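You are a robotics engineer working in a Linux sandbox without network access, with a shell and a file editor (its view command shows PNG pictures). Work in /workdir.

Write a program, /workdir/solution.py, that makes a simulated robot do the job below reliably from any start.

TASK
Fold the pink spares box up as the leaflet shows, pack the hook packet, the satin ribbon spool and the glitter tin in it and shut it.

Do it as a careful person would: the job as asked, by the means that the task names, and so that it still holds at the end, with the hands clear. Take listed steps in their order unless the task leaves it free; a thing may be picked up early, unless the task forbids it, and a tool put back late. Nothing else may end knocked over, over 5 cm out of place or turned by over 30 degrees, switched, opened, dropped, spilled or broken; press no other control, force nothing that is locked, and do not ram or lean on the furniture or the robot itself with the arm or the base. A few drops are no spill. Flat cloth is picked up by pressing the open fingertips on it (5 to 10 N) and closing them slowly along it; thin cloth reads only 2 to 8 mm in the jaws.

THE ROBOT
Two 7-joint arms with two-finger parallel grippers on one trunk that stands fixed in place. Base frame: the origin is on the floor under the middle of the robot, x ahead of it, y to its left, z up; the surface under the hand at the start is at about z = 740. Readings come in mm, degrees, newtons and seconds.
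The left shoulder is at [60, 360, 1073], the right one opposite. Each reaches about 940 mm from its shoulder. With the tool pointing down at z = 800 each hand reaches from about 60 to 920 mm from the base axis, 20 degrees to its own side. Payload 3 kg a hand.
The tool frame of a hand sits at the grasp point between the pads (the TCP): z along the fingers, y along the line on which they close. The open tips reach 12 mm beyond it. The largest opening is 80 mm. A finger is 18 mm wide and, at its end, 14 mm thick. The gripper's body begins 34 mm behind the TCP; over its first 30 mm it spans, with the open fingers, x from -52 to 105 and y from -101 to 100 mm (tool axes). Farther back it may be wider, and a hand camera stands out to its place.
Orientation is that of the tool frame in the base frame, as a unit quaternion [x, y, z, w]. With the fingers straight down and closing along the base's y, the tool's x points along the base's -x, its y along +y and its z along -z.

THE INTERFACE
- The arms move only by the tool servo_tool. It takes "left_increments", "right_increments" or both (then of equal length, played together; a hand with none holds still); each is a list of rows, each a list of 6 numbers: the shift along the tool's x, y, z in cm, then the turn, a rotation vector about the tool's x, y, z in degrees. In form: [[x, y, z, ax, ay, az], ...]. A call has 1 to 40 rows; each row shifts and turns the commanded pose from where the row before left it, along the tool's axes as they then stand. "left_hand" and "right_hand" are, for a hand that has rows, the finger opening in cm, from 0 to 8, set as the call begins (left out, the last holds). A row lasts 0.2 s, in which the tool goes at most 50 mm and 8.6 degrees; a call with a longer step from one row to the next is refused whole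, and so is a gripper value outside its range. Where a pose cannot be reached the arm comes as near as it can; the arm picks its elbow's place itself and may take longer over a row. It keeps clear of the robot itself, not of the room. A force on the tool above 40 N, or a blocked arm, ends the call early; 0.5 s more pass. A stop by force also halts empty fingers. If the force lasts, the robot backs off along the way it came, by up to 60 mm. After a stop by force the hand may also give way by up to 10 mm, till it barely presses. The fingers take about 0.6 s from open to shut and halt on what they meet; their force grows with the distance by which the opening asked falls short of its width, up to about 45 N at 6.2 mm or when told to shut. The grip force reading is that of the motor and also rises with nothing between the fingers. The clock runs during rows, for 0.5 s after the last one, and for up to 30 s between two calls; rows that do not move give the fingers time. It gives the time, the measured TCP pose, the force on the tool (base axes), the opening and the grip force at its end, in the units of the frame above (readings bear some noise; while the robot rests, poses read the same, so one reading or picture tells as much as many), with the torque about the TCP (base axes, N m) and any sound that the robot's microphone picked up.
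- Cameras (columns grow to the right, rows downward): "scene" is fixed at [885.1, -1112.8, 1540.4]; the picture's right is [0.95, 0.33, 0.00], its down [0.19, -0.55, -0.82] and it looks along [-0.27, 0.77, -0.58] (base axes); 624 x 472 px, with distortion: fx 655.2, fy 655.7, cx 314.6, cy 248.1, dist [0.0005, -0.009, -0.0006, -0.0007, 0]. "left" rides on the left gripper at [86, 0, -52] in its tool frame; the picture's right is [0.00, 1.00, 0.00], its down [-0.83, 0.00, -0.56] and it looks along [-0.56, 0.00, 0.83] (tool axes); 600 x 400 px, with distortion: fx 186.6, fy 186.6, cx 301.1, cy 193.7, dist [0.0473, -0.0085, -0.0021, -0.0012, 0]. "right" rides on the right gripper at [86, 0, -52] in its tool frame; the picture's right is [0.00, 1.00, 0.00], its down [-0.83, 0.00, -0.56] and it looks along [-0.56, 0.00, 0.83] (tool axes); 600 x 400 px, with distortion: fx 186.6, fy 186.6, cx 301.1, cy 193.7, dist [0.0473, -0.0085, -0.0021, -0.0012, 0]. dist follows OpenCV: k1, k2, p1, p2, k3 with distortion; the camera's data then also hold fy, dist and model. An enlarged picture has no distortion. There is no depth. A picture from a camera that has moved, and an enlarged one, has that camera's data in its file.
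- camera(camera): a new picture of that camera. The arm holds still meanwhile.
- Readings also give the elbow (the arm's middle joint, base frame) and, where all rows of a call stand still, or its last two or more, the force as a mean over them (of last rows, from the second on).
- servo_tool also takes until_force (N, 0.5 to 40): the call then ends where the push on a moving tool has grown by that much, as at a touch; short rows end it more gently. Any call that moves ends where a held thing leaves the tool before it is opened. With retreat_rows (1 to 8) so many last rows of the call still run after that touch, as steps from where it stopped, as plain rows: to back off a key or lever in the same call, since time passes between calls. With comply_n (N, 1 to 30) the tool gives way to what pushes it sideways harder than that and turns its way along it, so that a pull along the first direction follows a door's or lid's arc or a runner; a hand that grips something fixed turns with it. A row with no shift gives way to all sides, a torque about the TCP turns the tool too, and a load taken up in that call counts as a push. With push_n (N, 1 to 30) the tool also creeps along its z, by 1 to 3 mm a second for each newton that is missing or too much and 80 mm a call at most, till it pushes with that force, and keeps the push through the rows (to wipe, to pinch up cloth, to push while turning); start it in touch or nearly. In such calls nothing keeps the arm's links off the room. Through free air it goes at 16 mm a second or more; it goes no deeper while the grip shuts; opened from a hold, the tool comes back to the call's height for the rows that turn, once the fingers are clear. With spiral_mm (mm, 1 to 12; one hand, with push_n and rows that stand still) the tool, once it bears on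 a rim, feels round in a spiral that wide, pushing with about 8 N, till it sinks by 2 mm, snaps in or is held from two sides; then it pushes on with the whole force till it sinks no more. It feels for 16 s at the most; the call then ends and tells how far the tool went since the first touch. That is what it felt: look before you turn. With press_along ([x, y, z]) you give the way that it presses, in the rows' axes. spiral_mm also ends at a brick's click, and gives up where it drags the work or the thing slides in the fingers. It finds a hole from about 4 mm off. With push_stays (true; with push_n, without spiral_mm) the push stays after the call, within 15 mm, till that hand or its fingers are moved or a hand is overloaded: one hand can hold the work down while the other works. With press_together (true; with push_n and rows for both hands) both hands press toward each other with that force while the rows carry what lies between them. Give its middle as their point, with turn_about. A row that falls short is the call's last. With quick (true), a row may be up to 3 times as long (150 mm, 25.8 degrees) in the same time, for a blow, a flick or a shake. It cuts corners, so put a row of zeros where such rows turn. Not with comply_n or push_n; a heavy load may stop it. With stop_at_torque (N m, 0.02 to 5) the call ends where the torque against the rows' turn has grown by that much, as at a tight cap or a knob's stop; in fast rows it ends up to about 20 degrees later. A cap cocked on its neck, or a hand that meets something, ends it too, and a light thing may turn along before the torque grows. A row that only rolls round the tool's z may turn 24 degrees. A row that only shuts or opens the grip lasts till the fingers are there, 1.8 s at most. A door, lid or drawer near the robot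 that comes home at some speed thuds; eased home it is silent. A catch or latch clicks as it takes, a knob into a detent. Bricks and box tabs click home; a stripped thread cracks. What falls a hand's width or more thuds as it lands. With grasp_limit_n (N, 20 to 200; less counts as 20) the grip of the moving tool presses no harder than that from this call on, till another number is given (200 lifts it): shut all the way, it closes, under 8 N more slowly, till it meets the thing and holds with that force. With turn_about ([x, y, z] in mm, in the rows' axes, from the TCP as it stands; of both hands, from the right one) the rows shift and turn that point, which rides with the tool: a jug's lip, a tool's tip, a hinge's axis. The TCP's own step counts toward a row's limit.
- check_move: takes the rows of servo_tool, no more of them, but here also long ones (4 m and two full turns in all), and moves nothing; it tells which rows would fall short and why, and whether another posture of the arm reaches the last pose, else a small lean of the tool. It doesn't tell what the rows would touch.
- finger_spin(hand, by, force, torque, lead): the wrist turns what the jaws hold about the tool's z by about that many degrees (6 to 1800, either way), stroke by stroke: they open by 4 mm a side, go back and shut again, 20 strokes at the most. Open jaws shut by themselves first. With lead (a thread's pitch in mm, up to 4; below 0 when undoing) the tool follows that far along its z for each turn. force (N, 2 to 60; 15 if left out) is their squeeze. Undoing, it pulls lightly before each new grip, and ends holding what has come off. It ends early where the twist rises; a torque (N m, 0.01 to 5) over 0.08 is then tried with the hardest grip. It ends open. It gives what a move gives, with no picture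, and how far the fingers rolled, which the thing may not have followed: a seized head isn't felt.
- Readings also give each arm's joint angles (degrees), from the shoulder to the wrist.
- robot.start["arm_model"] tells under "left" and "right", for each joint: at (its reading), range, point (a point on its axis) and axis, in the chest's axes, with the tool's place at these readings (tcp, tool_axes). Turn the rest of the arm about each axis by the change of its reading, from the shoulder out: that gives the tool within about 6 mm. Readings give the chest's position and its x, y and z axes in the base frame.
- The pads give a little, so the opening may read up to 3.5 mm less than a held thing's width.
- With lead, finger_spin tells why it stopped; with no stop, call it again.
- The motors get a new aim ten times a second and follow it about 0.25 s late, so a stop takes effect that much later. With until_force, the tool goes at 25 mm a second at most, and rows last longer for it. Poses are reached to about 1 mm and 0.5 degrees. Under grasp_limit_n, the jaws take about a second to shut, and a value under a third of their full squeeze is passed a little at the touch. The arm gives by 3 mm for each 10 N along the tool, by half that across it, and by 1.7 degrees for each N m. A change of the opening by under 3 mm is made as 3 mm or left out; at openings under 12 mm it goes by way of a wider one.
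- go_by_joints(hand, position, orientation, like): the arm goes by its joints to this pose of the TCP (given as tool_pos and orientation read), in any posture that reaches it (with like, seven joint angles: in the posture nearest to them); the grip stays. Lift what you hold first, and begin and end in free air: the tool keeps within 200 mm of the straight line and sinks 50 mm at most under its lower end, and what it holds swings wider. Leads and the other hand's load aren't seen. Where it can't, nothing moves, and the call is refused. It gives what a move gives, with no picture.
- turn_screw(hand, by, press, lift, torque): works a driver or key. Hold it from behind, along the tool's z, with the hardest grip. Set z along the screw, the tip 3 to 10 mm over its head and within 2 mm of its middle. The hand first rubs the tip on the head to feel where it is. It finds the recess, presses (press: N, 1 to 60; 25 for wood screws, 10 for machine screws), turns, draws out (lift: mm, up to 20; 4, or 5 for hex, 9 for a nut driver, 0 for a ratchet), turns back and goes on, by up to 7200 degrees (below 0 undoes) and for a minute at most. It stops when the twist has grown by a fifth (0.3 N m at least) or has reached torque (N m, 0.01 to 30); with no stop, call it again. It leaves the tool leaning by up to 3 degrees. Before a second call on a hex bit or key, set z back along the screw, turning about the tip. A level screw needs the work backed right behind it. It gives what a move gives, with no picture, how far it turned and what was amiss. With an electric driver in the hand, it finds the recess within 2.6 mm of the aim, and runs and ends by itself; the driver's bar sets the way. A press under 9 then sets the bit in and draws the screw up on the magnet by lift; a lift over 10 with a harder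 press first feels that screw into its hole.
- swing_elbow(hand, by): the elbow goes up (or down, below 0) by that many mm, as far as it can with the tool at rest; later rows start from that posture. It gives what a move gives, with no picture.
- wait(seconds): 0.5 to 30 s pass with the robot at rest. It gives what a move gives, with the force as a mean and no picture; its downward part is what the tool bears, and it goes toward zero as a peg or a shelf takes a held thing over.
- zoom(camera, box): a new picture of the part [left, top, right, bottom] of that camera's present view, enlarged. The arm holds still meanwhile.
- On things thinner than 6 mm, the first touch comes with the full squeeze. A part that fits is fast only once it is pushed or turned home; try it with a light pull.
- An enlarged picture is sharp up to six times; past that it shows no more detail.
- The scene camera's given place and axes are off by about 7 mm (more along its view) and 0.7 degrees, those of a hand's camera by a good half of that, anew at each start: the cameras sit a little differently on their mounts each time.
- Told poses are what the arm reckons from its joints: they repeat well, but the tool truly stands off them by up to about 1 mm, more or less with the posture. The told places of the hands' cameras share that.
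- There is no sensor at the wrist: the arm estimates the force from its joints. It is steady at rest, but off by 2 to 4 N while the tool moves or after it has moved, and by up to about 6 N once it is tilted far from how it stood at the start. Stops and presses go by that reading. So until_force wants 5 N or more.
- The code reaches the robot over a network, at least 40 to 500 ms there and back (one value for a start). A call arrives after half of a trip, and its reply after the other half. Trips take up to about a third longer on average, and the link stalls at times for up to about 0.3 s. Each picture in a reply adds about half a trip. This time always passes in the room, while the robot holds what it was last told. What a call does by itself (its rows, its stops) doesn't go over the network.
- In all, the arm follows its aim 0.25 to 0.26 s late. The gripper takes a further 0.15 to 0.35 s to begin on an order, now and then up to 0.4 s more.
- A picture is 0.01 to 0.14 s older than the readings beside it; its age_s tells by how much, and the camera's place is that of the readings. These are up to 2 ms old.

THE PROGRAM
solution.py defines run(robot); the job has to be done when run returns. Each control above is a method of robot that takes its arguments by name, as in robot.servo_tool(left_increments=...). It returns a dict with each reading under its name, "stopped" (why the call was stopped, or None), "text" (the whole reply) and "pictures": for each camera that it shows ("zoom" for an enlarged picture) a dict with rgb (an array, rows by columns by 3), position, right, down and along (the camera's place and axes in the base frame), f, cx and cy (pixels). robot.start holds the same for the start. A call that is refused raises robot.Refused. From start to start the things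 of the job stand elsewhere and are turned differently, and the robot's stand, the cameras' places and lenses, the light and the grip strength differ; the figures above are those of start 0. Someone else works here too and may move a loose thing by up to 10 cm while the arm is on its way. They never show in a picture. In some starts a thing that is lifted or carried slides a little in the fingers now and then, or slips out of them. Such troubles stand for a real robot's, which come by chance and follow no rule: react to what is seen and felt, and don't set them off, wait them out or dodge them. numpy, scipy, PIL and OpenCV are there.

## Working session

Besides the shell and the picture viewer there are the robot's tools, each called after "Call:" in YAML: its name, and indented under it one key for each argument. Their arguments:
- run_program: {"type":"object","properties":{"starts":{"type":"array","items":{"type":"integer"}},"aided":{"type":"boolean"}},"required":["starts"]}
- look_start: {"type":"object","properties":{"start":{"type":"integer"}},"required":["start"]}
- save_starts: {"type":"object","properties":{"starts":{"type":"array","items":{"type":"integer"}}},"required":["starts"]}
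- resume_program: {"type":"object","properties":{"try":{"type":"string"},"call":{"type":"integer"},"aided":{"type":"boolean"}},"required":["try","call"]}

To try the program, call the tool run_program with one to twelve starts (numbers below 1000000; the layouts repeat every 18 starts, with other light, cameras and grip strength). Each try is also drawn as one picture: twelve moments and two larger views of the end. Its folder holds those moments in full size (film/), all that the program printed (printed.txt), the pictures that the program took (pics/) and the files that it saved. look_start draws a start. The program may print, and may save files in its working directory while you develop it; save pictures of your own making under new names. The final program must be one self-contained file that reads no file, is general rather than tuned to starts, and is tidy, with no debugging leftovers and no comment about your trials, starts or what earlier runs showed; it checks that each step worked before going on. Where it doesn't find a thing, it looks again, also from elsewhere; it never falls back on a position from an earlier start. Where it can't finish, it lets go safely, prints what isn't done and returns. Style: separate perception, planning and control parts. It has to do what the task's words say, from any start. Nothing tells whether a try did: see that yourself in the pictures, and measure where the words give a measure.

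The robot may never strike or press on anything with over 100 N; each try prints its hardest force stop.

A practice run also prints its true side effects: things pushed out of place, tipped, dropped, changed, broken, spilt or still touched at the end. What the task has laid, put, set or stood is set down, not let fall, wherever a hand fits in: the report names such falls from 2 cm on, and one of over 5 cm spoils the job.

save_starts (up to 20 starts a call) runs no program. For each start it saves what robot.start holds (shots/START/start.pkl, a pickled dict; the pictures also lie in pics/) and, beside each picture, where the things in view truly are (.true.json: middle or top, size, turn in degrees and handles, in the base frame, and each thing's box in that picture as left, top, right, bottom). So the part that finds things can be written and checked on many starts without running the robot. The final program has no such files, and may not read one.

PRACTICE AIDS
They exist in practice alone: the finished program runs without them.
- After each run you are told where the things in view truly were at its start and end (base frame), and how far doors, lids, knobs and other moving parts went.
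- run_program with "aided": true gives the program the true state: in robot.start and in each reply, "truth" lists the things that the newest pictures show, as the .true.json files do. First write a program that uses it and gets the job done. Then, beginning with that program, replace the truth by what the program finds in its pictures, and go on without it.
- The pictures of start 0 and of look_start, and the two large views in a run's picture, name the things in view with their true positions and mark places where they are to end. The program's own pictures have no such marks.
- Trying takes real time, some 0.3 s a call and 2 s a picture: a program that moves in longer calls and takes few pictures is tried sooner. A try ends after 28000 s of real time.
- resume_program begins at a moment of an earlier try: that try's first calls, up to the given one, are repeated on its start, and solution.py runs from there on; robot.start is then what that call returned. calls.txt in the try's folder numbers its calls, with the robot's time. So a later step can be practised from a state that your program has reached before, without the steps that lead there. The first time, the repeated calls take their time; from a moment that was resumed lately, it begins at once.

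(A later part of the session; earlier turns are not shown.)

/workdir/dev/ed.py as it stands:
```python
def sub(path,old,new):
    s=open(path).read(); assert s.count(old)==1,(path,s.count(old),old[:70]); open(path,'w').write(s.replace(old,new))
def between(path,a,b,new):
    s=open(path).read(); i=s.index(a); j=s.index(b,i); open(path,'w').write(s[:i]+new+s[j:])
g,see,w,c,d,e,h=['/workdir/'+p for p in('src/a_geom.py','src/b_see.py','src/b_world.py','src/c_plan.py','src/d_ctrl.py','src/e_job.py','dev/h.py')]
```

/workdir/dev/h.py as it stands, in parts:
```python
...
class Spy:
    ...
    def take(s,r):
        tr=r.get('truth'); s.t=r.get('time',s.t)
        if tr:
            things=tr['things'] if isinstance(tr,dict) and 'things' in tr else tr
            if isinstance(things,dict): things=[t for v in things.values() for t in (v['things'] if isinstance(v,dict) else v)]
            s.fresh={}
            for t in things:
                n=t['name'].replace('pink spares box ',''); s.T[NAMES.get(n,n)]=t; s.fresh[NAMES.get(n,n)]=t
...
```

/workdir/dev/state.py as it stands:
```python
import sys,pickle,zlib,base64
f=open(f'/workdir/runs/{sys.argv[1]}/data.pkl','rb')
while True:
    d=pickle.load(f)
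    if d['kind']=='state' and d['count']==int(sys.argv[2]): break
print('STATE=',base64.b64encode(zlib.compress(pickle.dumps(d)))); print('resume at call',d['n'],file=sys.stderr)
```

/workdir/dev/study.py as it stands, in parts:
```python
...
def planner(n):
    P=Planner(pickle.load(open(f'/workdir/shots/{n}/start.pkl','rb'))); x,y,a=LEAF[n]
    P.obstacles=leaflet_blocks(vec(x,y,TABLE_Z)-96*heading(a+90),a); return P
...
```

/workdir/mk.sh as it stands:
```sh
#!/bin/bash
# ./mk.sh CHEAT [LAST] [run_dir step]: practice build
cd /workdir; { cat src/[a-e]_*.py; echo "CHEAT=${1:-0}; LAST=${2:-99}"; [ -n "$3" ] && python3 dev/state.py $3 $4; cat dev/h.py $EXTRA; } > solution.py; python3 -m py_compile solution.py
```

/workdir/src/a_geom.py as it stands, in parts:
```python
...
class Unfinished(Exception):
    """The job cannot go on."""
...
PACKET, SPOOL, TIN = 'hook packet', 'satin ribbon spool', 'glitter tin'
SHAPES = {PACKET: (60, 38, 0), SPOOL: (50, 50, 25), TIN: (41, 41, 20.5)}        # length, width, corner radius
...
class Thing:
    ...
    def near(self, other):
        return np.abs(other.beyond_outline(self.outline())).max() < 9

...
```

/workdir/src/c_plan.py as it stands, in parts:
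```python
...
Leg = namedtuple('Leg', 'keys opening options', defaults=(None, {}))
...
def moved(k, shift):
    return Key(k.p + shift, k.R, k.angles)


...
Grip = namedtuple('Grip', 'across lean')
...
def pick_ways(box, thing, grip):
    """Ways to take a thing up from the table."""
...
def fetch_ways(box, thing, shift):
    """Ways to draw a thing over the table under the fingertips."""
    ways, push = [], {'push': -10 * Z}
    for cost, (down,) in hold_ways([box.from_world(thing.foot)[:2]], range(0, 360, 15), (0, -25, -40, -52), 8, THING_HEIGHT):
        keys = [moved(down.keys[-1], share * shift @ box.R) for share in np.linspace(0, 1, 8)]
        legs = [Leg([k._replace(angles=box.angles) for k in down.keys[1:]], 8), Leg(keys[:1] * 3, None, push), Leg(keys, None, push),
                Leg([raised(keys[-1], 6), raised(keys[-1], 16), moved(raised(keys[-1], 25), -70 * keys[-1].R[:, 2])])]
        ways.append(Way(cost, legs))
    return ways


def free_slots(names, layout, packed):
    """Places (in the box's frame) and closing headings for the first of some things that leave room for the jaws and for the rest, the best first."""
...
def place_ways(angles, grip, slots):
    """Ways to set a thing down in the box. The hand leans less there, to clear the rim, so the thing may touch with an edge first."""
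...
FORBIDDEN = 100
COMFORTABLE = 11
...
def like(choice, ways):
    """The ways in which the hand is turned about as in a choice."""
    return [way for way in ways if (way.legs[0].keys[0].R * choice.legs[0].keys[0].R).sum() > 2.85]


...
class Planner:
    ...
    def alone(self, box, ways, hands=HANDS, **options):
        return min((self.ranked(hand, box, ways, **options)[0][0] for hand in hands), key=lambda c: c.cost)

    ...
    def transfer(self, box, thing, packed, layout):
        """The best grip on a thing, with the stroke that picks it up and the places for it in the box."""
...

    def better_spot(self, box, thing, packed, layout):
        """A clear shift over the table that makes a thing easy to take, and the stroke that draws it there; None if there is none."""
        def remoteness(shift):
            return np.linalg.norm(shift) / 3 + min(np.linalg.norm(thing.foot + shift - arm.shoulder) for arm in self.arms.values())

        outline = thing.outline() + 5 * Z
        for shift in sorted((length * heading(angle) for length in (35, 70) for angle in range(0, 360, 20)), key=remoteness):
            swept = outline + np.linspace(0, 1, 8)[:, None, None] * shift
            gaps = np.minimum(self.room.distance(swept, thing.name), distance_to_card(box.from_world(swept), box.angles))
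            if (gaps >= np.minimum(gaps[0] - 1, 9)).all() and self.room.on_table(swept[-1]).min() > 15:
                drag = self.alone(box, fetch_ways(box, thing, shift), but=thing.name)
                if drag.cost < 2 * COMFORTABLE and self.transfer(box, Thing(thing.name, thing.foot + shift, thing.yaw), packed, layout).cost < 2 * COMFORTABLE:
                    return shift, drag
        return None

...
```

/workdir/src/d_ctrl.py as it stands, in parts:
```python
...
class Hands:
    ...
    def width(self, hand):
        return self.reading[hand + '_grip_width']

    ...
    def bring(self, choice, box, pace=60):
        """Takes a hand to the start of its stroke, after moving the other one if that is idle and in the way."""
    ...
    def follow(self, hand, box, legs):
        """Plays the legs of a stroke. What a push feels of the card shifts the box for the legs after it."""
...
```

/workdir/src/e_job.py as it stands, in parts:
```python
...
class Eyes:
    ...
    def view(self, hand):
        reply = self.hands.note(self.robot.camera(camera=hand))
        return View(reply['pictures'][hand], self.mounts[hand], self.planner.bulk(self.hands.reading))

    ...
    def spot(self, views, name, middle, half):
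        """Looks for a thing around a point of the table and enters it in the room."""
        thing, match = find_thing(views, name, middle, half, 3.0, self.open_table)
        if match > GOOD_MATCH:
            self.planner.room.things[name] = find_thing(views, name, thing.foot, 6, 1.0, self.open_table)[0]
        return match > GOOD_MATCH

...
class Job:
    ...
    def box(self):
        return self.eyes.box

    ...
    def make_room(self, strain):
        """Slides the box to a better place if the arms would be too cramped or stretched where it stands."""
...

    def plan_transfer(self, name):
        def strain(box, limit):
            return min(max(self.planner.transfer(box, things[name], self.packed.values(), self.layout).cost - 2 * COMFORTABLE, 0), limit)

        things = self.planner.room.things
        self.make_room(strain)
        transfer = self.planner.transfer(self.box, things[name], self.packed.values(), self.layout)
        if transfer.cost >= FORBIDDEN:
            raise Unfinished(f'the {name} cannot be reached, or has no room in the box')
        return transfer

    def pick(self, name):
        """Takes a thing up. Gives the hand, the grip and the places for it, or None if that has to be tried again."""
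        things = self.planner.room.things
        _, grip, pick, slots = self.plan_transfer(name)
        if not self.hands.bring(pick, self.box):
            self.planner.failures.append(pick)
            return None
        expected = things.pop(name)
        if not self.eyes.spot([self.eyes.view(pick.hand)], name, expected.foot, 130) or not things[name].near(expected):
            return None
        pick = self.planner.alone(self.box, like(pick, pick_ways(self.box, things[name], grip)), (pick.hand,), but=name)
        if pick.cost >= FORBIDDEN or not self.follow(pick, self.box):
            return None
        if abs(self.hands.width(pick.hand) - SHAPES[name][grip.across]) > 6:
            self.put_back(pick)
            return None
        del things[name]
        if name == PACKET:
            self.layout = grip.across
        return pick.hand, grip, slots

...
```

```bash
cd /workdir/dev; export OMP_NUM_THREADS=1 OPENBLAS_NUM_THREADS=1; PYTHONPATH=. python3 - <<'E'
from ed import *
sub(c,"""        keys = [moved(down.keys[-1], share * shift @ box.R) for share in np.linspace(0, 1, 8)]
        legs = [Leg([k._replace(angles=box.angles) for k in down.keys[1:]], 8), Leg(keys[:1] * 3, None, push), Leg(keys, None, push),""","""        down = [k._replace(angles=box.angles) for k in down.keys]
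        keys = [moved(down[-1], share * shift @ box.R) for share in np.linspace(0, 1, 8)]
        legs = [Leg(down, 8), Leg(keys[:1] * 3, None, push), Leg(keys, None, push),""")
sub(c,"""    def better_spot(self""",'''    def placing_strain(self, box, packed, layouts):
        """By how much it is harder than is comfortable to set the next thing down in the box."""
        names = [name for name in SHAPES if name not in packed]
        grips = {layout: Grip(layout * (names[0] == PACKET), 0) for layout in layouts}
        ways = [way for layout, grip in grips.items() for way in place_ways(box.angles, grip, free_slots(names, layout, packed.values()))]
        return max(self.alone(box, ways, states=[box.angles]).cost - COMFORTABLE, 0)

    def better_spot(self''')
between(e,"    def plan_transfer(","        if abs(self.hands.width(pick.hand)",'''    def fetch(self, name):
        """Draws a thing to where it is easier to take. Tells whether there was a way to try that."""
        thing = self.planner.room.things[name]
        move = self.planner.better_spot(self.box, thing, self.packed, self.layout)
        if move is None:
            return False
        shift, drag = move
        if self.reach(name, drag) and self.follow(drag, self.box):
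            del self.planner.room.things[name]
            self.eyes.spot([self.eyes.view(drag.hand)], name, thing.foot + shift, 130)
        return True

    def reach(self, name, choice):
        """Brings a hand over a thing and looks. Tells whether the thing is still where the stroke was planned."""
        things = self.planner.room.things
        if not self.hands.bring(choice, self.box):
            self.planner.failures.append(choice)
            return False
        expected = things.pop(name)
        return self.eyes.spot([self.eyes.view(choice.hand)], name, expected.foot, 130) and things[name].near(expected)

    def pick(self, name):
        """Takes a thing up. Gives the hand, the grip and the places for it, or None if that has to be tried again."""
        things = self.planner.room.things
        self.make_room(lambda box, limit: self.planner.placing_strain(box, self.packed, [self.layout] if self.packed else [0, 1]))
        cost, grip, pick, slots = self.planner.transfer(self.box, things[name], self.packed, self.layout)
        if cost > 2 * COMFORTABLE and self.fetch(name):
            return None
        if cost >= FORBIDDEN:
            raise Unfinished(f'the {name} cannot be reached, or has no room in the box')
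        if not self.reach(name, pick):
            return None
        pick = self.planner.alone(self.box, like(pick, pick_ways(self.box, things[name], grip)), (pick.hand,), but=name)
        if pick.cost >= FORBIDDEN or not self.follow(pick, self.box):
            return None
''')
E
timeout 550 python3 s5.py 16 > /tmp/b.txt; cat /tmp/b.txt; cd ..; ./mk.sh 1; (timeout 500 python3 dev/fake.py 16 > /tmp/f16.txt 2>&1 & timeout 500 python3 dev/fake.py 6 > /tmp/f6.txt 2>&1; wait); grep -v "heard\|see " /tmp/f16.txt | tail -32 | cut -c1-150;  grep -v "heard\|see \| ok " /tmp/f6.txt | tail -12 | cut -c1-150
```

```text
16 s+:2l s-:3r :1r s+:3l fe+:1r fe-:0r inner:1r :1r :4r be+:2r be-:1r w+:3l w-:3r flap:2l :1l w-:1r w+:3l back:9l :3l FETCH[-66. -24.](2) hook:1+0r/0,-11,s0 sati:2+0r/0,11,s0 glit:2+1r/0,-11,s0 MOVE[ 0. 40.]0(0) lid:3l 38s
#433 778s   spot hook True [918 -186] 
#437 786s   ok r cost 2
#438 786s   spot hook True [918 -186] 
#438 786s    None cost 2 None
#438 786s PICK hook packet
#440 787s   spot hook True [918 -186] 
#444 795s   ok r cost 2
#445 795s   spot hook True [918 -186] 
#445 795s    None cost 2 None
#445 795s PICK hook packet
#447 796s   spot hook True [918 -186] 
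#451 804s   ok r cost 2
#452 804s   spot hook True [918 -186] 
#452 804s    None cost 2 None
#452 804s PICK hook packet
#454 805s   spot hook True [918 -186] 
#458 813s   ok r cost 2
#459 813s   spot hook True [918 -186] 
#459 813s    None cost 2 None
#459 813s PICK hook packet
#461 814s   spot hook True [918 -186] 
#465 821s   ok r cost 2
#466 821s   spot hook True [918 -186] 
#466 821s    None cost 2 None
#466 821s PICK hook packet
#468 823s   spot hook True [918 -186] 
#472 830s   ok r cost 2
#473 830s   spot hook True [918 -186] 
#473 830s    None cost 2 None
#473 830s UNFINISHED could not get the hook packet into the box
#474 834s end real 123

#469 840s PICK satin ribbon spool
#476 852s   spot sati True [576 57] 
#480 857s    ('left', Grip(across=0, lean=0)) cost 1 50.0
#489 870s   in box sati [-21 28] 
#489 870s PICK glitter tin
#493 875s   spot glit True [711 -18] 
#497 880s    ('left', Grip(across=0, lean=0)) cost 1 41.0
#506 898s   in box glit [-25 -25] 
#506 898s SHUT THE LID
#529 941s DONE 
#532 950s end real 52
```

```bash
cd /workdir; ./mk.sh 1
```

```text
(no output)
```

Call:
run_program:
  starts: [1,2,4,7,11,15,16,17]
  aided: true

```text
start 1: the program ran to its end; ended at 1048 s after 481 calls; force stops 0; side effects: none; picture: runs/065_start1/film.png
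truly, at the start (base frame, mm): pink spares box middle [542.0, 85.0, 741.0], turned 68.0 degrees; hook packet middle [822.0, 257.0, 749.0], turned 169.0 degrees; pink spares box inside top [540.0, 85.0, 743.0], turned 68.0 degrees; satin ribbon spool middle [524.0, 282.0, 749.0], turned 26.0 degrees; glitter tin middle [732.0, 210.0, 749.0], turned 6.0 degrees; box leaflet middle [590.0, 434.0, 873.0], turned 0.0 degrees; pink spares box left side middle [500.0, -20.0, 741.0], turned to -0.0 degrees (shut 90.0, open 0.0); pink spares box left front ear middle [586.0, -54.0, 741.0], turned to -0.0 degrees (shut 90.0, open 0.0); pink spares box left back ear middle [415.0, 15.0, 741.0], turned to 0.0 degrees (shut 90.0, open 0.0); pink spares box front wall middle [627.0, 50.0, 741.0], turned to -0.0 degrees (shut 90.0, open 0.0); pink spares box wall top middle [654.0, 39.0, 741.0], turned to -0.0 degrees (shut 90.0, open 0.0); pink spares box inner wall middle [680.0, 29.0, 741.0], turned to -0.0 degrees (shut 90.0, open 0.0); pink spares box back wall middle [456.0, 119.0, 741.0], turned to -0.0 degrees (shut 90.0, open 0.0); pink spares box left lid wing middle [335.0, 59.0, 741.0], turned to 0.0 degrees (shut 90.0, open 0.0); pink spares box lid middle [375.0, 151.0, 741.0], turned to -0.0 degrees (shut 90.0, open 0.0); pink spares box right side middle [583.0, 189.0, 741.0], turned to -0.0 degrees (shut 90.0, open 0.0)
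truly, at the end (base frame, mm): pink spares box middle [550.0, 81.0, 741.0], turned 68.0 degrees; hook packet middle [822.0, 257.0, 749.0], turned 169.0 degrees; pink spares box inside top [548.0, 81.0, 743.0], turned 68.0 degrees; satin ribbon spool middle [524.0, 282.0, 749.0], turned 26.0 degrees; glitter tin middle [732.0, 210.0, 749.0], turned 6.0 degrees; pink spares box lid flap middle [367.0, 156.0, 873.0], turned to 58.5 degrees (shut 90.0, open 0.0); pink spares box right lid wing middle [448.0, 211.0, 830.0], turned to 91.3 degrees (shut 90.0, open 0.0); pink spares box lid middle [408.0, 139.0, 813.0], turned to 0.3 degrees (shut 90.0, open 0.0); box leaflet middle [590.0, 434.0, 873.0], turned 0.0 degrees; pink spares box right back ear middle [511.0, 160.0, 767.0], turned to 85.1 degrees (shut 90.0, open 0.0); pink spares box left lid wing middle [386.0, 59.0, 830.0], turned to 90.4 degrees (shut 90.0, open 0.0); pink spares box right side middle [583.0, 161.0, 767.0], turned to 89.1 degrees (shut 90.0, open 0.0); pink spares box back wall middle [470.0, 114.0, 758.0], turned to 39.4 degrees (shut 90.0, open 0.0); pink spares box left back ear middle [467.0, 52.0, 767.0], turned to 85.1 degrees (shut 90.0, open 0.0); pink spares box wall top middle [609.0, 57.0, 793.0], turned to 86.5 degrees (shut 90.0, open 0.0); pink spares box front wall middle [612.0, 55.0, 767.0], turned to 89.4 degrees (shut 90.0, open 0.0)
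truly, parts that move: pink spares box left side turns from 90 (shut) to 0 (open) degrees: -0 at the start, -0.1 to 156.2 on the way, 89.1 at the end; pink spares box left front ear turns from 90 (shut) to 0 (open) degrees: -0 at the start, -57.2 to 147.3 on the way, 89.6 at the end; pink spares box left back ear turns from 90 (shut) to 0 (open) degrees: 0 at the start, -57.4 to 145.7 on the way, 85.1 at the end; pink spares box front wall turns from 90 (shut) to 0 (open) degrees: -0 at the start, -0.2 to 90.5 on the way, 89.4 at the end; pink spares box wall top turns from 90 (shut) to 0 (open) degrees: -0 at the start, -0 to 90.7 on the way, 86.5 at the end; pink spares box inner wall turns from 90 (shut) to 0 (open) degrees: -0 at the start, -0 to 139.8 on the way, 92.7 at the end; pink spares box back wall turns from 90 (shut) to 0 (open) degrees: -0 at the start, -2.6 to 53 on the way, 39.4 at the end; pink spares box left lid wing turns from 90 (shut) to 0 (open) degrees: 0 at the start, 0 to 155 on the way, 90.4 at the end
unfinished could not get the hook packet into the box

start 2: the program ran to its end; ended at 1046 s after 547 calls; force stops 3, the hardest at 41 N; side effects: none; picture: runs/065_start2/film.png
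truly, at the start (base frame, mm): pink spares box middle [530.0, -121.0, 741.0], turned -152.0 degrees; hook packet middle [796.0, -201.0, 749.0], turned -86.0 degrees; pink spares box inside top [531.0, -122.0, 743.0], turned -152.0 degrees; satin ribbon spool middle [617.0, 54.0, 749.0], turned -31.0 degrees; glitter tin middle [904.0, -161.0, 749.0], turned -31.0 degrees; pink spares box right lid wing middle [525.0, -329.0, 741.0], turned to 0.0 degrees (shut 90.0, open 0.0); pink spares box lid flap middle [651.0, -353.0, 741.0], turned to 0.0 degrees (shut 90.0, open 0.0); pink spares box lid middle [613.0, -279.0, 741.0], turned to -0.0 degrees (shut 90.0, open 0.0); pink spares box right back ear middle [474.0, -254.0, 741.0], turned to 0.0 degrees (shut 90.0, open 0.0); orange reel cap middle [700.0, -439.0, 749.0], turned 45.0 degrees; pink spares box back wall middle [573.0, -202.0, 741.0], turned to -0.0 degrees (shut 90.0, open 0.0); teal bobbin middle [742.0, -396.0, 746.0], turned 45.0 degrees; box leaflet middle [795.0, 101.0, 873.0], turned -45.0 degrees; pink spares box left lid wing middle [704.0, -235.0, 741.0], turned to 0.0 degrees (shut 90.0, open 0.0); pink spares box right side middle [431.0, -172.0, 741.0], turned to -0.0 degrees (shut 90.0, open 0.0); reel holder middle [792.0, -325.0, 783.0], turned -45.0 degrees
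truly, at the end (base frame, mm): pink spares box middle [516.0, -104.0, 741.0], turned -153.0 degrees; hook packet middle [480.0, -126.0, 752.0], turned -153.0 degrees; pink spares box inside top [517.0, -106.0, 743.0], turned -153.0 degrees; satin ribbon spool middle [548.0, -121.0, 752.0], turned 82.0 degrees; glitter tin middle [530.0, -75.0, 752.0], turned 51.0 degrees; pink spares box right lid wing middle [511.0, -275.0, 825.0], turned to 89.6 degrees (shut 90.0, open 0.0); pink spares box lid flap middle [611.0, -290.0, 864.0], turned to 53.9 degrees (shut 90.0, open 0.0); pink spares box lid middle [588.0, -245.0, 807.0], turned to -0.4 degrees (shut 90.0, open 0.0); pink spares box right back ear middle [494.0, -190.0, 767.0], turned to 84.7 degrees (shut 90.0, open 0.0); pink spares box left lid wing middle [657.0, -200.0, 825.0], turned to 89.3 degrees (shut 90.0, open 0.0); pink spares box right side middle [439.0, -144.0, 767.0], turned to 89.1 degrees (shut 90.0, open 0.0); pink spares box back wall middle [556.0, -182.0, 757.0], turned to 36.0 degrees (shut 90.0, open 0.0); pink spares box wall top middle [487.0, -48.0, 793.0], turned to 85.4 degrees (shut 90.0, open 0.0); pink spares box left back ear middle [598.0, -136.0, 767.0], turned to 84.7 degrees (shut 90.0, open 0.0); pink spares box inner wall middle [489.0, -51.0, 768.0], turned to 93.8 degrees (shut 90.0, open 0.0); pink spares box front wall middle [486.0, -45.0, 767.0], turned to 89.4 degrees (shut 90.0, open 0.0)
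truly, parts that move: pink spares box right lid wing turns from 90 (shut) to 0 (open) degrees: 0 at the start, 0 to 154.1 on the way, 89.6 at the end; pink spares box lid flap turns from 90 (shut) to 0 (open) degrees: 0 at the start, 0 to 95.9 on the way, 53.9 at the end; pink spares box lid turns from 90 (shut) to 0 (open) degrees: -0 at the start, -0.4 to 8.3 on the way, -0.4 at the end; pink spares box right back ear turns from 90 (shut) to 0 (open) degrees: 0 at the start, -56.8 to 146.3 on the way, 84.7 at the end; pink spares box back wall turns from 90 (shut) to 0 (open) degrees: -0 at the start, -5.4 to 55 on the way, 36 at the end; pink spares box left lid wing turns from 90 (shut) to 0 (open) degrees: 0 at the start, 0 to 153.1 on the way, 89.3 at the end; pink spares box right side turns from 90 (shut) to 0 (open) degrees: -0 at the start, -0 to 156.7 on the way, 89.1 at the end; pink spares box left front ear turns from 90 (shut) to 0 (open) degrees: -0 at the start, -54.8 to 146.2 on the way, 89.6 at the end
unfinished could not shut the lid

start 4: the program ran to its end; ended at 1111 s after 587 calls; force stops 1, the hardest at 40 N; side effects: none; picture: runs/065_start4/film.png
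truly, at the start (base frame, mm): pink spares box middle [534.0, -218.0, 741.0], turned 30.0 degrees; hook packet middle [748.0, -220.0, 749.0], turned -77.0 degrees; pink spares box inside top [533.0, -217.0, 743.0], turned 30.0 degrees; satin ribbon spool middle [588.0, -6.0, 749.0], turned 124.0 degrees; glitter tin middle [697.0, -106.0, 749.0], turned -22.0 degrees; pink spares box right lid wing middle [529.0, -10.0, 741.0], turned to 0.0 degrees (shut 90.0, open 0.0); pink spares box lid flap middle [402.0, 8.0, 741.0], turned to -0.0 degrees (shut 90.0, open 0.0); pink spares box inner wall middle [609.0, -348.0, 741.0], turned to -0.0 degrees (shut 90.0, open 0.0); pink spares box left front ear middle [484.0, -355.0, 741.0], turned to -0.0 degrees (shut 90.0, open 0.0); pink spares box lid middle [444.0, -63.0, 741.0], turned to -0.0 degrees (shut 90.0, open 0.0); pink spares box wall top middle [595.0, -323.0, 741.0], turned to -0.0 degrees (shut 90.0, open 0.0); pink spares box front wall middle [580.0, -298.0, 741.0], turned to -0.0 degrees (shut 90.0, open 0.0); pink spares box right back ear middle [584.0, -83.0, 741.0], turned to 0.0 degrees (shut 90.0, open 0.0); orange reel cap middle [700.0, -509.0, 749.0], turned 45.0 degrees; pink spares box back wall middle [487.0, -139.0, 741.0], turned to -0.0 degrees (shut 90.0, open 0.0); teal bobbin middle [742.0, -467.0, 746.0], turned 45.0 degrees
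truly, at the end (base frame, mm): pink spares box middle [565.0, -192.0, 741.0], turned 29.0 degrees; hook packet middle [540.0, -169.0, 752.0], turned -152.0 degrees; pink spares box inside top [564.0, -190.0, 743.0], turned 29.0 degrees; satin ribbon spool middle [563.0, -216.0, 752.0], turned -159.0 degrees; glitter tin middle [606.0, -166.0, 752.0], turned -2.0 degrees; pink spares box left side middle [489.0, -234.0, 767.0], turned to 88.6 degrees (shut 90.0, open 0.0); pink spares box left lid wing middle [420.0, -103.0, 826.0], turned to 89.3 degrees (shut 90.0, open 0.0); pink spares box left front ear middle [545.0, -275.0, 768.0], turned to 89.6 degrees (shut 90.0, open 0.0); pink spares box wall top middle [596.0, -247.0, 793.0], turned to 75.7 degrees (shut 90.0, open 0.0); pink spares box left back ear middle [481.0, -163.0, 768.0], turned to 84.1 degrees (shut 90.0, open 0.0); pink spares box inner wall middle [594.0, -244.0, 769.0], turned to 103.2 degrees (shut 90.0, open 0.0); pink spares box front wall middle [597.0, -250.0, 767.0], turned to 89.6 degrees (shut 90.0, open 0.0); pink spares box lid flap middle [464.0, -13.0, 866.0], turned to 55.6 degrees (shut 90.0, open 0.0); pink spares box lid middle [488.0, -55.0, 809.0], turned to -0.1 degrees (shut 90.0, open 0.0); pink spares box back wall middle [522.0, -116.0, 757.0], turned to 36.7 degrees (shut 90.0, open 0.0); pink spares box right back ear middle [583.0, -105.0, 768.0], turned to 84.1 degrees (shut 90.0, open 0.0)
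truly, parts that move: pink spares box right lid wing turns from 90 (shut) to 0 (open) degrees: 0 at the start, 0 to 156.1 on the way, 90.6 at the end; pink spares box lid flap turns from 90 (shut) to 0 (open) degrees: -0 at the start, -0 to 99.7 on the way, 55.6 at the end; pink spares box inner wall turns from 90 (shut) to 0 (open) degrees: -0 at the start, -0 to 139.3 on the way, 103.2 at the end; pink spares box left front ear turns from 90 (shut) to 0 (open) degrees: -0 at the start, -54.6 to 146.7 on the way, 89.6 at the end; pink spares box lid turns from 90 (shut) to 0 (open) degrees: -0 at the start, -0.2 to 8.6 on the way, -0.1 at the end; pink spares box wall top turns from 90 (shut) to 0 (open) degrees: -0 at the start, -0 to 80.4 on the way, 75.7 at the end; pink spares box front wall turns from 90 (shut) to 0 (open) degrees: -0 at the start, -0.2 to 90.5 on the way, 89.6 at the end; pink spares box right back ear turns from 90 (shut) to 0 (open) degrees: 0 at the start, -57 to 143.3 on the way, 84.1 at the end
unfinished could not shut the lid

start 7: the program ran to its end; ended at 1272 s after 667 calls; force stops 8, the hardest at 40 N; side effects: none; picture: runs/065_start7/film.png
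truly, at the start (base frame, mm): pink spares box middle [673.0, -58.0, 741.0], turned 69.0 degrees; hook packet middle [886.0, -188.0, 749.0], turned -133.0 degrees; pink spares box inside top [671.0, -57.0, 743.0], turned 69.0 degrees; satin ribbon spool middle [686.0, 176.0, 749.0], turned 22.0 degrees; glitter tin middle [856.0, 55.0, 749.0], turned -77.0 degrees; pink spares box left side middle [633.0, -163.0, 741.0], turned to -0.0 degrees (shut 90.0, open 0.0); pink spares box left back ear middle [547.0, -129.0, 741.0], turned to 0.0 degrees (shut 90.0, open 0.0); pink spares box left front ear middle [719.0, -196.0, 741.0], turned to -0.0 degrees (shut 90.0, open 0.0); pink spares box left lid wing middle [467.0, -87.0, 741.0], turned to 0.0 degrees (shut 90.0, open 0.0); pink spares box back wall middle [587.0, -25.0, 741.0], turned to -0.0 degrees (shut 90.0, open 0.0); pink spares box front wall middle [759.0, -91.0, 741.0], turned to -0.0 degrees (shut 90.0, open 0.0); pink spares box right lid wing middle [539.0, 102.0, 741.0], turned to 0.0 degrees (shut 90.0, open 0.0); pink spares box wall top middle [786.0, -102.0, 741.0], turned to -0.0 degrees (shut 90.0, open 0.0); pink spares box inner wall middle [813.0, -112.0, 741.0], turned to -0.0 degrees (shut 90.0, open 0.0); pink spares box right back ear middle [628.0, 79.0, 741.0], turned to 0.0 degrees (shut 90.0, open 0.0); pink spares box lid middle [506.0, 7.0, 741.0], turned to 0.0 degrees (shut 90.0, open 0.0)
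truly, at the end (base frame, mm): pink spares box middle [629.0, -15.0, 741.0], turned 63.0 degrees; pink spares box left lid wing middle [588.0, -86.0, 774.0], turned to 89.1 degrees (shut 90.0, open 0.0); pink spares box left side middle [590.0, -92.0, 767.0], turned to 89.2 degrees (shut 90.0, open 0.0)
truly, parts that move: pink spares box left side turns from 90 (shut) to 0 (open) degrees: -0 at the start, -0 to 156.4 on the way, 89.2 at the end; pink spares box left back ear turns from 90 (shut) to 0 (open) degrees: 0 at the start, -64.2 to 146.2 on the way, 89.6 at the end; pink spares box left front ear turns from 90 (shut) to 0 (open) degrees: -0 at the start, -55.7 to 147 on the way, 89.6 at the end; pink spares box left lid wing turns from 90 (shut) to 0 (open) degrees: 0 at the start, 0 to 153.5 on the way, 89.1 at the end; pink spares box back wall turns from 90 (shut) to 0 (open) degrees: -0 at the start, -2.7 to 87.5 on the way, 87.5 at the end; pink spares box front wall turns from 90 (shut) to 0 (open) degrees: -0 at the start, -0.1 to 90.5 on the way, 89.6 at the end; pink spares box right lid wing turns from 90 (shut) to 0 (open) degrees: 0 at the start, 0 to 156 on the way, 90 at the end; pink spares box wall top turns from 90 (shut) to 0 (open) degrees: -0 at the start, -0.1 to 81.3 on the way, 78.3 at the end

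start 11: the program ran to its end; ended at 1160 s after 595 calls; force stops 2, the hardest at 40 N; side effects: none; picture: runs/065_start11/film.png
truly, at the start (base frame, mm): pink spares box middle [656.0, -163.0, 741.0], turned 38.0 degrees; hook packet middle [830.0, -40.0, 749.0], turned 38.0 degrees; pink spares box inside top [655.0, -162.0, 743.0], turned 38.0 degrees; satin ribbon spool middle [747.0, 46.0, 749.0], turned 81.0 degrees; glitter tin middle [901.0, -94.0, 749.0], turned -113.0 degrees; pink spares box lid flap middle [493.0, 42.0, 741.0], turned to 0.0 degrees (shut 90.0, open 0.0); pink spares box right lid wing middle [622.0, 43.0, 741.0], turned to 0.0 degrees (shut 90.0, open 0.0); pink spares box left side middle [568.0, -233.0, 741.0], turned to -0.0 degrees (shut 90.0, open 0.0); pink spares box lid middle [545.0, -22.0, 741.0], turned to -0.0 degrees (shut 90.0, open 0.0); pink spares box left back ear middle [511.0, -161.0, 741.0], turned to 0.0 degrees (shut 90.0, open 0.0); pink spares box left front ear middle [626.0, -305.0, 741.0], turned to -0.0 degrees (shut 90.0, open 0.0); pink spares box left lid wing middle [464.0, -83.0, 741.0], turned to 0.0 degrees (shut 90.0, open 0.0); pink spares box right back ear middle [687.0, -21.0, 741.0], turned to 0.0 degrees (shut 90.0, open 0.0); pink spares box back wall middle [599.0, -91.0, 741.0], turned to -0.0 degrees (shut 90.0, open 0.0); box leaflet middle [865.0, 172.0, 873.0], turned -45.0 degrees; pink spares box front wall middle [713.0, -235.0, 741.0], turned to -0.0 degrees (shut 90.0, open 0.0)
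truly, at the end (base frame, mm): pink spares box middle [626.0, -90.0, 741.0], turned 14.0 degrees; hook packet middle [671.0, -81.0, 752.0], turned -166.0 degrees; pink spares box inside top [626.0, -89.0, 743.0], turned 14.0 degrees; satin ribbon spool middle [600.0, -66.0, 752.0], turned 110.0 degrees; glitter tin middle [609.0, -118.0, 752.0], turned 146.0 degrees; pink spares box lid flap middle [575.0, 114.0, 864.0], turned to 46.9 degrees (shut 90.0, open 0.0); pink spares box left lid wing middle [510.0, 34.0, 825.0], turned to 90.0 degrees (shut 90.0, open 0.0); pink spares box left side middle [542.0, -112.0, 767.0], turned to 88.6 degrees (shut 90.0, open 0.0); pink spares box wall top middle [642.0, -152.0, 793.0], turned to 74.7 degrees (shut 90.0, open 0.0); pink spares box lid middle [588.0, 63.0, 807.0], turned to -0.5 degrees (shut 90.0, open 0.0); pink spares box front wall middle [643.0, -155.0, 767.0], turned to 89.7 degrees (shut 90.0, open 0.0); pink spares box inner wall middle [641.0, -148.0, 769.0], turned to 104.2 degrees (shut 90.0, open 0.0); pink spares box right lid wing middle [669.0, 74.0, 825.0], turned to 91.4 degrees (shut 90.0, open 0.0); pink spares box left back ear middle [553.0, -41.0, 768.0], turned to 84.4 degrees (shut 90.0, open 0.0)
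truly, parts that move: pink spares box lid flap turns from 90 (shut) to 0 (open) degrees: 0 at the start, 0 to 101 on the way, 46.9 at the end; pink spares box right lid wing turns from 90 (shut) to 0 (open) degrees: 0 at the start, 0 to 156.8 on the way, 91.4 at the end; pink spares box left side turns from 90 (shut) to 0 (open) degrees: -0 at the start, -0 to 156.2 on the way, 88.6 at the end; pink spares box lid turns from 90 (shut) to 0 (open) degrees: -0 at the start, -0.5 to 8.3 on the way, -0.5 at the end; pink spares box left back ear turns from 90 (shut) to 0 (open) degrees: 0 at the start, -57.5 to 146.5 on the way, 84.4 at the end; pink spares box left front ear turns from 90 (shut) to 0 (open) degrees: -0 at the start, -57 to 146.1 on the way, 89.6 at the end; pink spares box left lid wing turns from 90 (shut) to 0 (open) degrees: 0 at the start, 0 to 154.4 on the way, 90 at the end; pink spares box right back ear turns from 90 (shut) to 0 (open) degrees: 0 at the start, -57.2 to 142.7 on the way, 84.2 at the end
unfinished could not shut the lid

start 15: the program ran to its end; ended at 1276 s after 614 calls; force stops 1, the hardest at 40 N; side effects: none; picture: runs/065_start15/film.png
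truly, at the start (base frame, mm): pink spares box middle [591.0, -201.0, 741.0], turned 70.0 degrees; hook packet middle [794.0, -109.0, 749.0], turned -37.0 degrees; pink spares box inside top [590.0, -200.0, 743.0], turned 70.0 degrees; satin ribbon spool middle [623.0, 26.0, 749.0], turned 12.0 degrees; glitter tin middle [697.0, -12.0, 749.0], turned -34.0 degrees; pink spares box left side middle [553.0, -306.0, 741.0], turned to -0.0 degrees (shut 90.0, open 0.0); pink spares box left front ear middle [640.0, -338.0, 741.0], turned to -0.0 degrees (shut 90.0, open 0.0); pink spares box left back ear middle [467.0, -275.0, 741.0], turned to 0.0 degrees (shut 90.0, open 0.0); orange reel cap middle [700.0, -439.0, 749.0], turned 45.0 degrees; pink spares box front wall middle [678.0, -232.0, 741.0], turned to -0.0 degrees (shut 90.0, open 0.0); pink spares box back wall middle [505.0, -169.0, 741.0], turned to -0.0 degrees (shut 90.0, open 0.0); pink spares box wall top middle [705.0, -242.0, 741.0], turned to -0.0 degrees (shut 90.0, open 0.0); teal bobbin middle [742.0, -396.0, 746.0], turned 45.0 degrees; pink spares box left lid wing middle [386.0, -234.0, 741.0], turned to 0.0 degrees (shut 90.0, open 0.0); pink spares box inner wall middle [732.0, -251.0, 741.0], turned to -0.0 degrees (shut 90.0, open 0.0); reel holder middle [792.0, -325.0, 783.0], turned -45.0 degrees
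truly, at the end (base frame, mm): pink spares box middle [599.0, -190.0, 741.0], turned 65.0 degrees; hook packet middle [563.0, -186.0, 752.0], turned -115.0 degrees; pink spares box inside top [597.0, -189.0, 743.0], turned 65.0 degrees; satin ribbon spool middle [610.0, -209.0, 752.0], turned -32.0 degrees; glitter tin middle [697.0, -12.0, 749.0], turned -34.0 degrees; pink spares box left lid wing middle [436.0, -205.0, 831.0], turned to 91.0 degrees (shut 90.0, open 0.0); pink spares box lid flap middle [421.0, -108.0, 875.0], turned to 57.7 degrees (shut 90.0, open 0.0); pink spares box lid middle [461.0, -126.0, 814.0], turned to 0.4 degrees (shut 90.0, open 0.0); pink spares box left back ear middle [515.0, -216.0, 768.0], turned to 84.8 degrees (shut 90.0, open 0.0); pink spares box left side middle [562.0, -269.0, 767.0], turned to 88.7 degrees (shut 90.0, open 0.0); pink spares box right lid wing middle [504.0, -56.0, 831.0], turned to 90.7 degrees (shut 90.0, open 0.0); pink spares box back wall middle [521.0, -154.0, 758.0], turned to 40.1 degrees (shut 90.0, open 0.0); pink spares box left front ear middle [632.0, -269.0, 768.0], turned to 89.6 degrees (shut 90.0, open 0.0); pink spares box wall top middle [657.0, -217.0, 793.0], turned to 76.7 degrees (shut 90.0, open 0.0); pink spares box inner wall middle [653.0, -215.0, 769.0], turned to 102.2 degrees (shut 90.0, open 0.0); pink spares box right back ear middle [564.0, -109.0, 768.0], turned to 84.8 degrees (shut 90.0, open 0.0)
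truly, parts that move: pink spares box left side turns from 90 (shut) to 0 (open) degrees: -0 at the start, -0 to 156.2 on the way, 88.7 at the end; pink spares box left front ear turns from 90 (shut) to 0 (open) degrees: -0 at the start, -55.3 to 146.9 on the way, 89.6 at the end; pink spares box left back ear turns from 90 (shut) to 0 (open) degrees: 0 at the start, -63.1 to 145.4 on the way, 84.8 at the end; pink spares box front wall turns from 90 (shut) to 0 (open) degrees: -0 at the start, -0.1 to 90.6 on the way, 89.6 at the end; pink spares box back wall turns from 90 (shut) to 0 (open) degrees: -0 at the start, -3.3 to 56.1 on the way, 40.1 at the end; pink spares box wall top turns from 90 (shut) to 0 (open) degrees: -0 at the start, -0 to 79.5 on the way, 76.7 at the end; pink spares box left lid wing turns from 90 (shut) to 0 (open) degrees: 0 at the start, 0 to 155.2 on the way, 91 at the end; pink spares box inner wall turns from 90 (shut) to 0 (open) degrees: -0 at the start, -0 to 136.7 on the way, 102.2 at the end
unfinished could not get the satin ribbon spool into the box

start 16: the program ran to its end; ended at 1152 s after 541 calls; force stops 4, the hardest at 40 N; side effects: none; picture: runs/065_start16/film.png
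truly, at the start (base frame, mm): pink spares box middle [641.0, -159.0, 741.0], turned 38.0 degrees; hook packet middle [920.0, -186.0, 749.0], turned -121.0 degrees; pink spares box inside top [640.0, -158.0, 743.0], turned 38.0 degrees; satin ribbon spool middle [776.0, -9.0, 749.0], turned -44.0 degrees; glitter tin middle [826.0, -74.0, 749.0], turned 60.0 degrees; pink spares box lid flap middle [478.0, 46.0, 741.0], turned to -0.0 degrees (shut 90.0, open 0.0); pink spares box lid middle [529.0, -19.0, 741.0], turned to -0.0 degrees (shut 90.0, open 0.0); pink spares box right lid wing middle [607.0, 46.0, 741.0], turned to 0.0 degrees (shut 90.0, open 0.0); pink spares box left lid wing middle [448.0, -79.0, 741.0], turned to 0.0 degrees (shut 90.0, open 0.0); pink spares box left front ear middle [610.0, -302.0, 741.0], turned to -0.0 degrees (shut 90.0, open 0.0); pink spares box back wall middle [583.0, -87.0, 741.0], turned to -0.0 degrees (shut 90.0, open 0.0); pink spares box left side middle [553.0, -229.0, 741.0], turned to -0.0 degrees (shut 90.0, open 0.0); pink spares box right back ear middle [671.0, -18.0, 741.0], turned to 0.0 degrees (shut 90.0, open 0.0); pink spares box left back ear middle [496.0, -157.0, 741.0], turned to 0.0 degrees (shut 90.0, open 0.0); pink spares box front wall middle [698.0, -232.0, 741.0], turned to -0.0 degrees (shut 90.0, open 0.0); pink spares box wall top middle [716.0, -254.0, 741.0], turned to -0.0 degrees (shut 90.0, open 0.0)
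truly, at the end (base frame, mm): pink spares box middle [631.0, -157.0, 741.0], turned 37.0 degrees; hook packet middle [603.0, -141.0, 752.0], turned 37.0 degrees; pink spares box inside top [630.0, -156.0, 743.0], turned 37.0 degrees; satin ribbon spool middle [635.0, -186.0, 752.0], turned 13.0 degrees; glitter tin middle [826.0, -74.0, 749.0], turned 60.0 degrees; pink spares box left lid wing middle [479.0, -93.0, 830.0], turned to 90.0 degrees (shut 90.0, open 0.0); pink spares box left side middle [562.0, -210.0, 767.0], turned to 88.7 degrees (shut 90.0, open 0.0); pink spares box left front ear middle [623.0, -242.0, 768.0], turned to 89.6 degrees (shut 90.0, open 0.0); pink spares box left back ear middle [544.0, -140.0, 768.0], turned to 84.7 degrees (shut 90.0, open 0.0); pink spares box lid flap middle [511.0, 1.0, 874.0], turned to 54.9 degrees (shut 90.0, open 0.0); pink spares box wall top middle [669.0, -208.0, 793.0], turned to 77.7 degrees (shut 90.0, open 0.0); pink spares box lid middle [538.0, -35.0, 814.0], turned to 0.4 degrees (shut 90.0, open 0.0); pink spares box inner wall middle [667.0, -205.0, 769.0], turned to 101.3 degrees (shut 90.0, open 0.0); pink spares box front wall middle [671.0, -210.0, 767.0], turned to 89.6 degrees (shut 90.0, open 0.0); pink spares box back wall middle [579.0, -88.0, 758.0], turned to 39.8 degrees (shut 90.0, open 0.0); pink spares box right lid wing middle [609.0, 6.0, 830.0], turned to 91.2 degrees (shut 90.0, open 0.0)
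truly, parts that move: pink spares box lid flap turns from 90 (shut) to 0 (open) degrees: -0 at the start, -0.2 to 96.8 on the way, 54.9 at the end; pink spares box lid turns from 90 (shut) to 0 (open) degrees: -0 at the start, -0.5 to 8.3 on the way, 0.4 at the end; pink spares box right lid wing turns from 90 (shut) to 0 (open) degrees: 0 at the start, 0 to 155.7 on the way, 91.2 at the end; pink spares box left lid wing turns from 90 (shut) to 0 (open) degrees: 0 at the start, 0 to 154.3 on the way, 90 at the end; pink spares box left front ear turns from 90 (shut) to 0 (open) degrees: -0 at the start, -56.4 to 147 on the way, 89.6 at the end; pink spares box back wall turns from 90 (shut) to 0 (open) degrees: -0 at the start, -3.5 to 56.3 on the way, 39.8 at the end; pink spares box left side turns from 90 (shut) to 0 (open) degrees: -0 at the start, -0.1 to 156.2 on the way, 88.7 at the end; pink spares box right back ear turns from 90 (shut) to 0 (open) degrees: 0 at the start, -53.7 to 142.2 on the way, 84.7 at the end
unfinished could not get the satin ribbon spool into the box

start 17: the program ran to its end; ended at 1170 s after 604 calls; force stops 2, the hardest at 40 N; side effects: none; picture: runs/065_start17/film.png
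truly, at the start (base frame, mm): pink spares box middle [614.0, -117.0, 741.0], turned 25.0 degrees; hook packet middle [867.0, -83.0, 749.0], turned -98.0 degrees; pink spares box inside top [614.0, -116.0, 743.0], turned 25.0 degrees; satin ribbon spool middle [664.0, 166.0, 749.0], turned -25.0 degrees; glitter tin middle [777.0, 10.0, 749.0], turned -103.0 degrees; pink spares box right lid wing middle [628.0, 91.0, 741.0], turned to 0.0 degrees (shut 90.0, open 0.0); box leaflet middle [865.0, 172.0, 873.0], turned -45.0 degrees; pink spares box left front ear middle [552.0, -249.0, 741.0], turned to -0.0 degrees (shut 90.0, open 0.0); pink spares box left side middle [513.0, -165.0, 741.0], turned to -0.0 degrees (shut 90.0, open 0.0); pink spares box lid flap middle [503.0, 119.0, 741.0], turned to 0.0 degrees (shut 90.0, open 0.0); pink spares box right back ear middle [677.0, 13.0, 741.0], turned to 0.0 degrees (shut 90.0, open 0.0); pink spares box lid middle [538.0, 45.0, 741.0], turned to -0.0 degrees (shut 90.0, open 0.0); pink spares box left back ear middle [474.0, -82.0, 741.0], turned to 0.0 degrees (shut 90.0, open 0.0); pink spares box front wall middle [654.0, -201.0, 741.0], turned to -0.0 degrees (shut 90.0, open 0.0); pink spares box wall top middle [666.0, -227.0, 741.0], turned to -0.0 degrees (shut 90.0, open 0.0); pink spares box inner wall middle [678.0, -253.0, 741.0], turned to -0.0 degrees (shut 90.0, open 0.0)
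truly, at the end (base frame, mm): pink spares box middle [603.0, -112.0, 741.0], turned 22.0 degrees; pink spares box inside top [603.0, -110.0, 743.0], turned 22.0 degrees; pink spares box left lid wing middle [526.0, -139.0, 775.0], turned to 89.7 degrees (shut 90.0, open 0.0); pink spares box left side middle [523.0, -144.0, 767.0], turned to 89.1 degrees (shut 90.0, open 0.0); pink spares box wall top middle [627.0, -171.0, 793.0], turned to 80.0 degrees (shut 90.0, open 0.0); pink spares box lid flap middle [624.0, -163.0, 774.0], turned to 88.2 degrees (shut 90.0, open 0.0); pink spares box lid middle [601.0, -105.0, 794.0], turned to 91.4 degrees (shut 90.0, open 0.0); pink spares box inner wall middle [626.0, -167.0, 769.0], turned to 99.0 degrees (shut 90.0, open 0.0); pink spares box front wall middle [628.0, -174.0, 767.0], turned to 89.5 degrees (shut 90.0, open 0.0); pink spares box left back ear middle [526.0, -75.0, 767.0], turned to 89.5 degrees (shut 90.0, open 0.0); pink spares box back wall middle [578.0, -49.0, 767.0], turned to 87.4 degrees (shut 90.0, open 0.0)
truly, parts that move: pink spares box right lid wing turns from 90 (shut) to 0 (open) degrees: 0 at the start, 0 to 154.7 on the way, 89.6 at the end; pink spares box left front ear turns from 90 (shut) to 0 (open) degrees: -0 at the start, -56.8 to 146.8 on the way, 89.6 at the end; pink spares box left side turns from 90 (shut) to 0 (open) degrees: -0 at the start, -0.1 to 156.4 on the way, 89.1 at the end; pink spares box lid flap turns from 90 (shut) to 0 (open) degrees: 0 at the start, 0 to 104.8 on the way, 88.2 at the end; pink spares box right back ear turns from 90 (shut) to 0 (open) degrees: 0 at the start, -54.4 to 143.5 on the way, 89.5 at the end; pink spares box lid turns from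 90 (shut) to 0 (open) degrees: -0 at the start, -0.2 to 91.4 on the way, 91.4 at the end; pink spares box left back ear turns from 90 (shut) to 0 (open) degrees: 0 at the start, -57.6 to 145.9 on the way, 89.5 at the end; pink spares box front wall turns from 90 (shut) to 0 (open) degrees: -0 at the start, -0.2 to 90.6 on the way, 89.5 at the end
```

```bash
cd /workdir; cp -r src dev/src_065; for n in 4 15 17; do cp runs/065_start$n/world.pkl dev/worlds/$n.pkl; done
for n in 1 2 4 7 11 15 16 17; do echo "== $n"; awk '/PICK hook/{exit} {print}' runs/065_start$n/log.txt | grep -E "FAILED|NO WAY|!|MOVE|REFUSED|thing moved|CRASH" | grep -v "heard:click" | cut -c1-135; tail -1 runs/065_start$n/log.txt; done
```

```text
== 1
#57 118s   thing moved hook [928 217] [822 257 749]
#72 150s   thing moved hook [824 257] [822 257 749]
#131 268s   thing moved hook [813 258] [822 257 749]
#200 411s ! r stopped in row 2 (right hand): the held thing left the tool; the commanded pose is now the measured one
#258 528s   thing moved hook [922 235] [822 257 749]
#282 575s   thing moved hook [821 254] [822 257 749]
#359 736s   thing moved hook [930 234] [822 257 749]
#369 758s   thing moved glit [838 121] [732 210 749]
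#375 769s   thing moved hook [820 256] [822 257 749]
#375 769s   thing moved glit [731 209] [732 210 749]
#413 848s ! r right hand out of reach, appro:row 16 (row 16: the arm would meet the other arm; short by 9.0 mm and 1.0 degrees)
#414 849s ! r right hand out of reach, appro:row 1 (row 1: the arm would meet the other arm; short by 4.0 mm and 0.0 degrees)
#414 849s   NO WAY right [14 10] [72 23 3 118 -43 53 -51] [76 24 -0 118 -43 53 -51] [14 48 4 85 18 74 -150]
#481 1048s end real 1607
== 2
#117 234s ! l stopped in row 2 (left hand): F at 40 N 
#189 377s   thing moved hook [796 -191] [796 -201 749]
#191 381s   thing moved hook [797 -202] [796 -201 749]
#209 410s ! l stopped in row 3 (left hand): F at 41 N 
#287 563s ! l stopped in row 2 (left hand): F at 40 N 
#547 1046s end real 1619
== 4
#174 337s ! r stopped in row 5 (left hand): F at 40 N 
#211 400s ! r stopped in row 2 (right hand): the held thing left the tool; the commanded pose is now the measured one
#248 465s   thing moved sati [628 -59] [626 -59 749]
#587 1111s end real 1787
== 7
#166 327s ! l stopped in row 2 (left hand): F at 40 N 
#179 348s ! r stopped in row 4 (left hand): F at 40 N 
#183 355s   FAILED r cost 1 hold [45 104] [10 -0 -2]
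#187 361s ! l stopped in row 2 (left hand): F at 40 N 
#201 387s ! r stopped in row 3 (left hand): F at 40 N 
#205 393s   FAILED r cost 2 hold [52 104] [-10 0 0]
#246 470s ! r stopped in row 4 (left hand): F at 40 N 
#249 475s ! r stopped in row 6 (left hand): F at 40 N 
#252 479s   FAILED r cost 14 hold [59 104] [10 -0 2]
#258 488s MOVE [0 0] -20 13s
#463 884s ! r stopped in row 2 (right hand): F at 40 N 
#500 952s ! l stopped in row 2 (left hand): F at 40 N 
#667 1272s end real 1986
== 11
#90 183s MOVE [0 40] 0 1s
#200 397s ! r stopped in row 2 (right hand): the held thing left the tool; the commanded pose is now the measured one
#333 649s ! l stopped in row 3 (left hand): F at 40 N 
#344 674s ! r stopped in row 2 (right hand): F at 40 N 
#595 1160s end real 1791
== 15
#138 298s   thing moved glit [640 31] [697 -12 749]
#175 382s   thing moved glit [698 -13] [697 -12 749]
#334 697s ! r stopped in row 2 (right hand): F at 40 N 
#367 771s ! r stopped in row 22 (left hand): the arm was blocked (forearm on the other arm); the commanded pose is now the m
#368 772s ! r stopped in row 3 (left hand): the arm was blocked (hand on something outside); the commanded pose is now the m
#369 774s   FAILED r cost 5 hold [42 190] [10 -0 0]
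#614 1276s end real 1829
== 16
#68 141s ! r stopped in row 2 (right hand): F at 40 N 
#117 247s ! r stopped in row 2 (right hand): F at 40 N 
#136 290s   thing moved glit [811 -11] [826 -74 749]
#163 348s ! r stopped in row 3 (left hand): F at 40 N 
#173 369s   thing moved glit [827 -76] [826 -74 749]
#198 415s ! r stopped in row 2 (right hand): the held thing left the tool; the commanded pose is now the measured one
#201 421s ! r stopped in row 2 (right hand): the held thing left the tool; the commanded pose is now the measured one
#284 595s ! r stopped in row 2 (right hand): F at 40 N 
#541 1151s end real 1690
== 17
#295 596s ! r stopped in row 2 (right hand): F at 40 N 
#349 696s ! r stopped in row 2 (right hand): F at 40 N 
#604 1170s end real 1813
```

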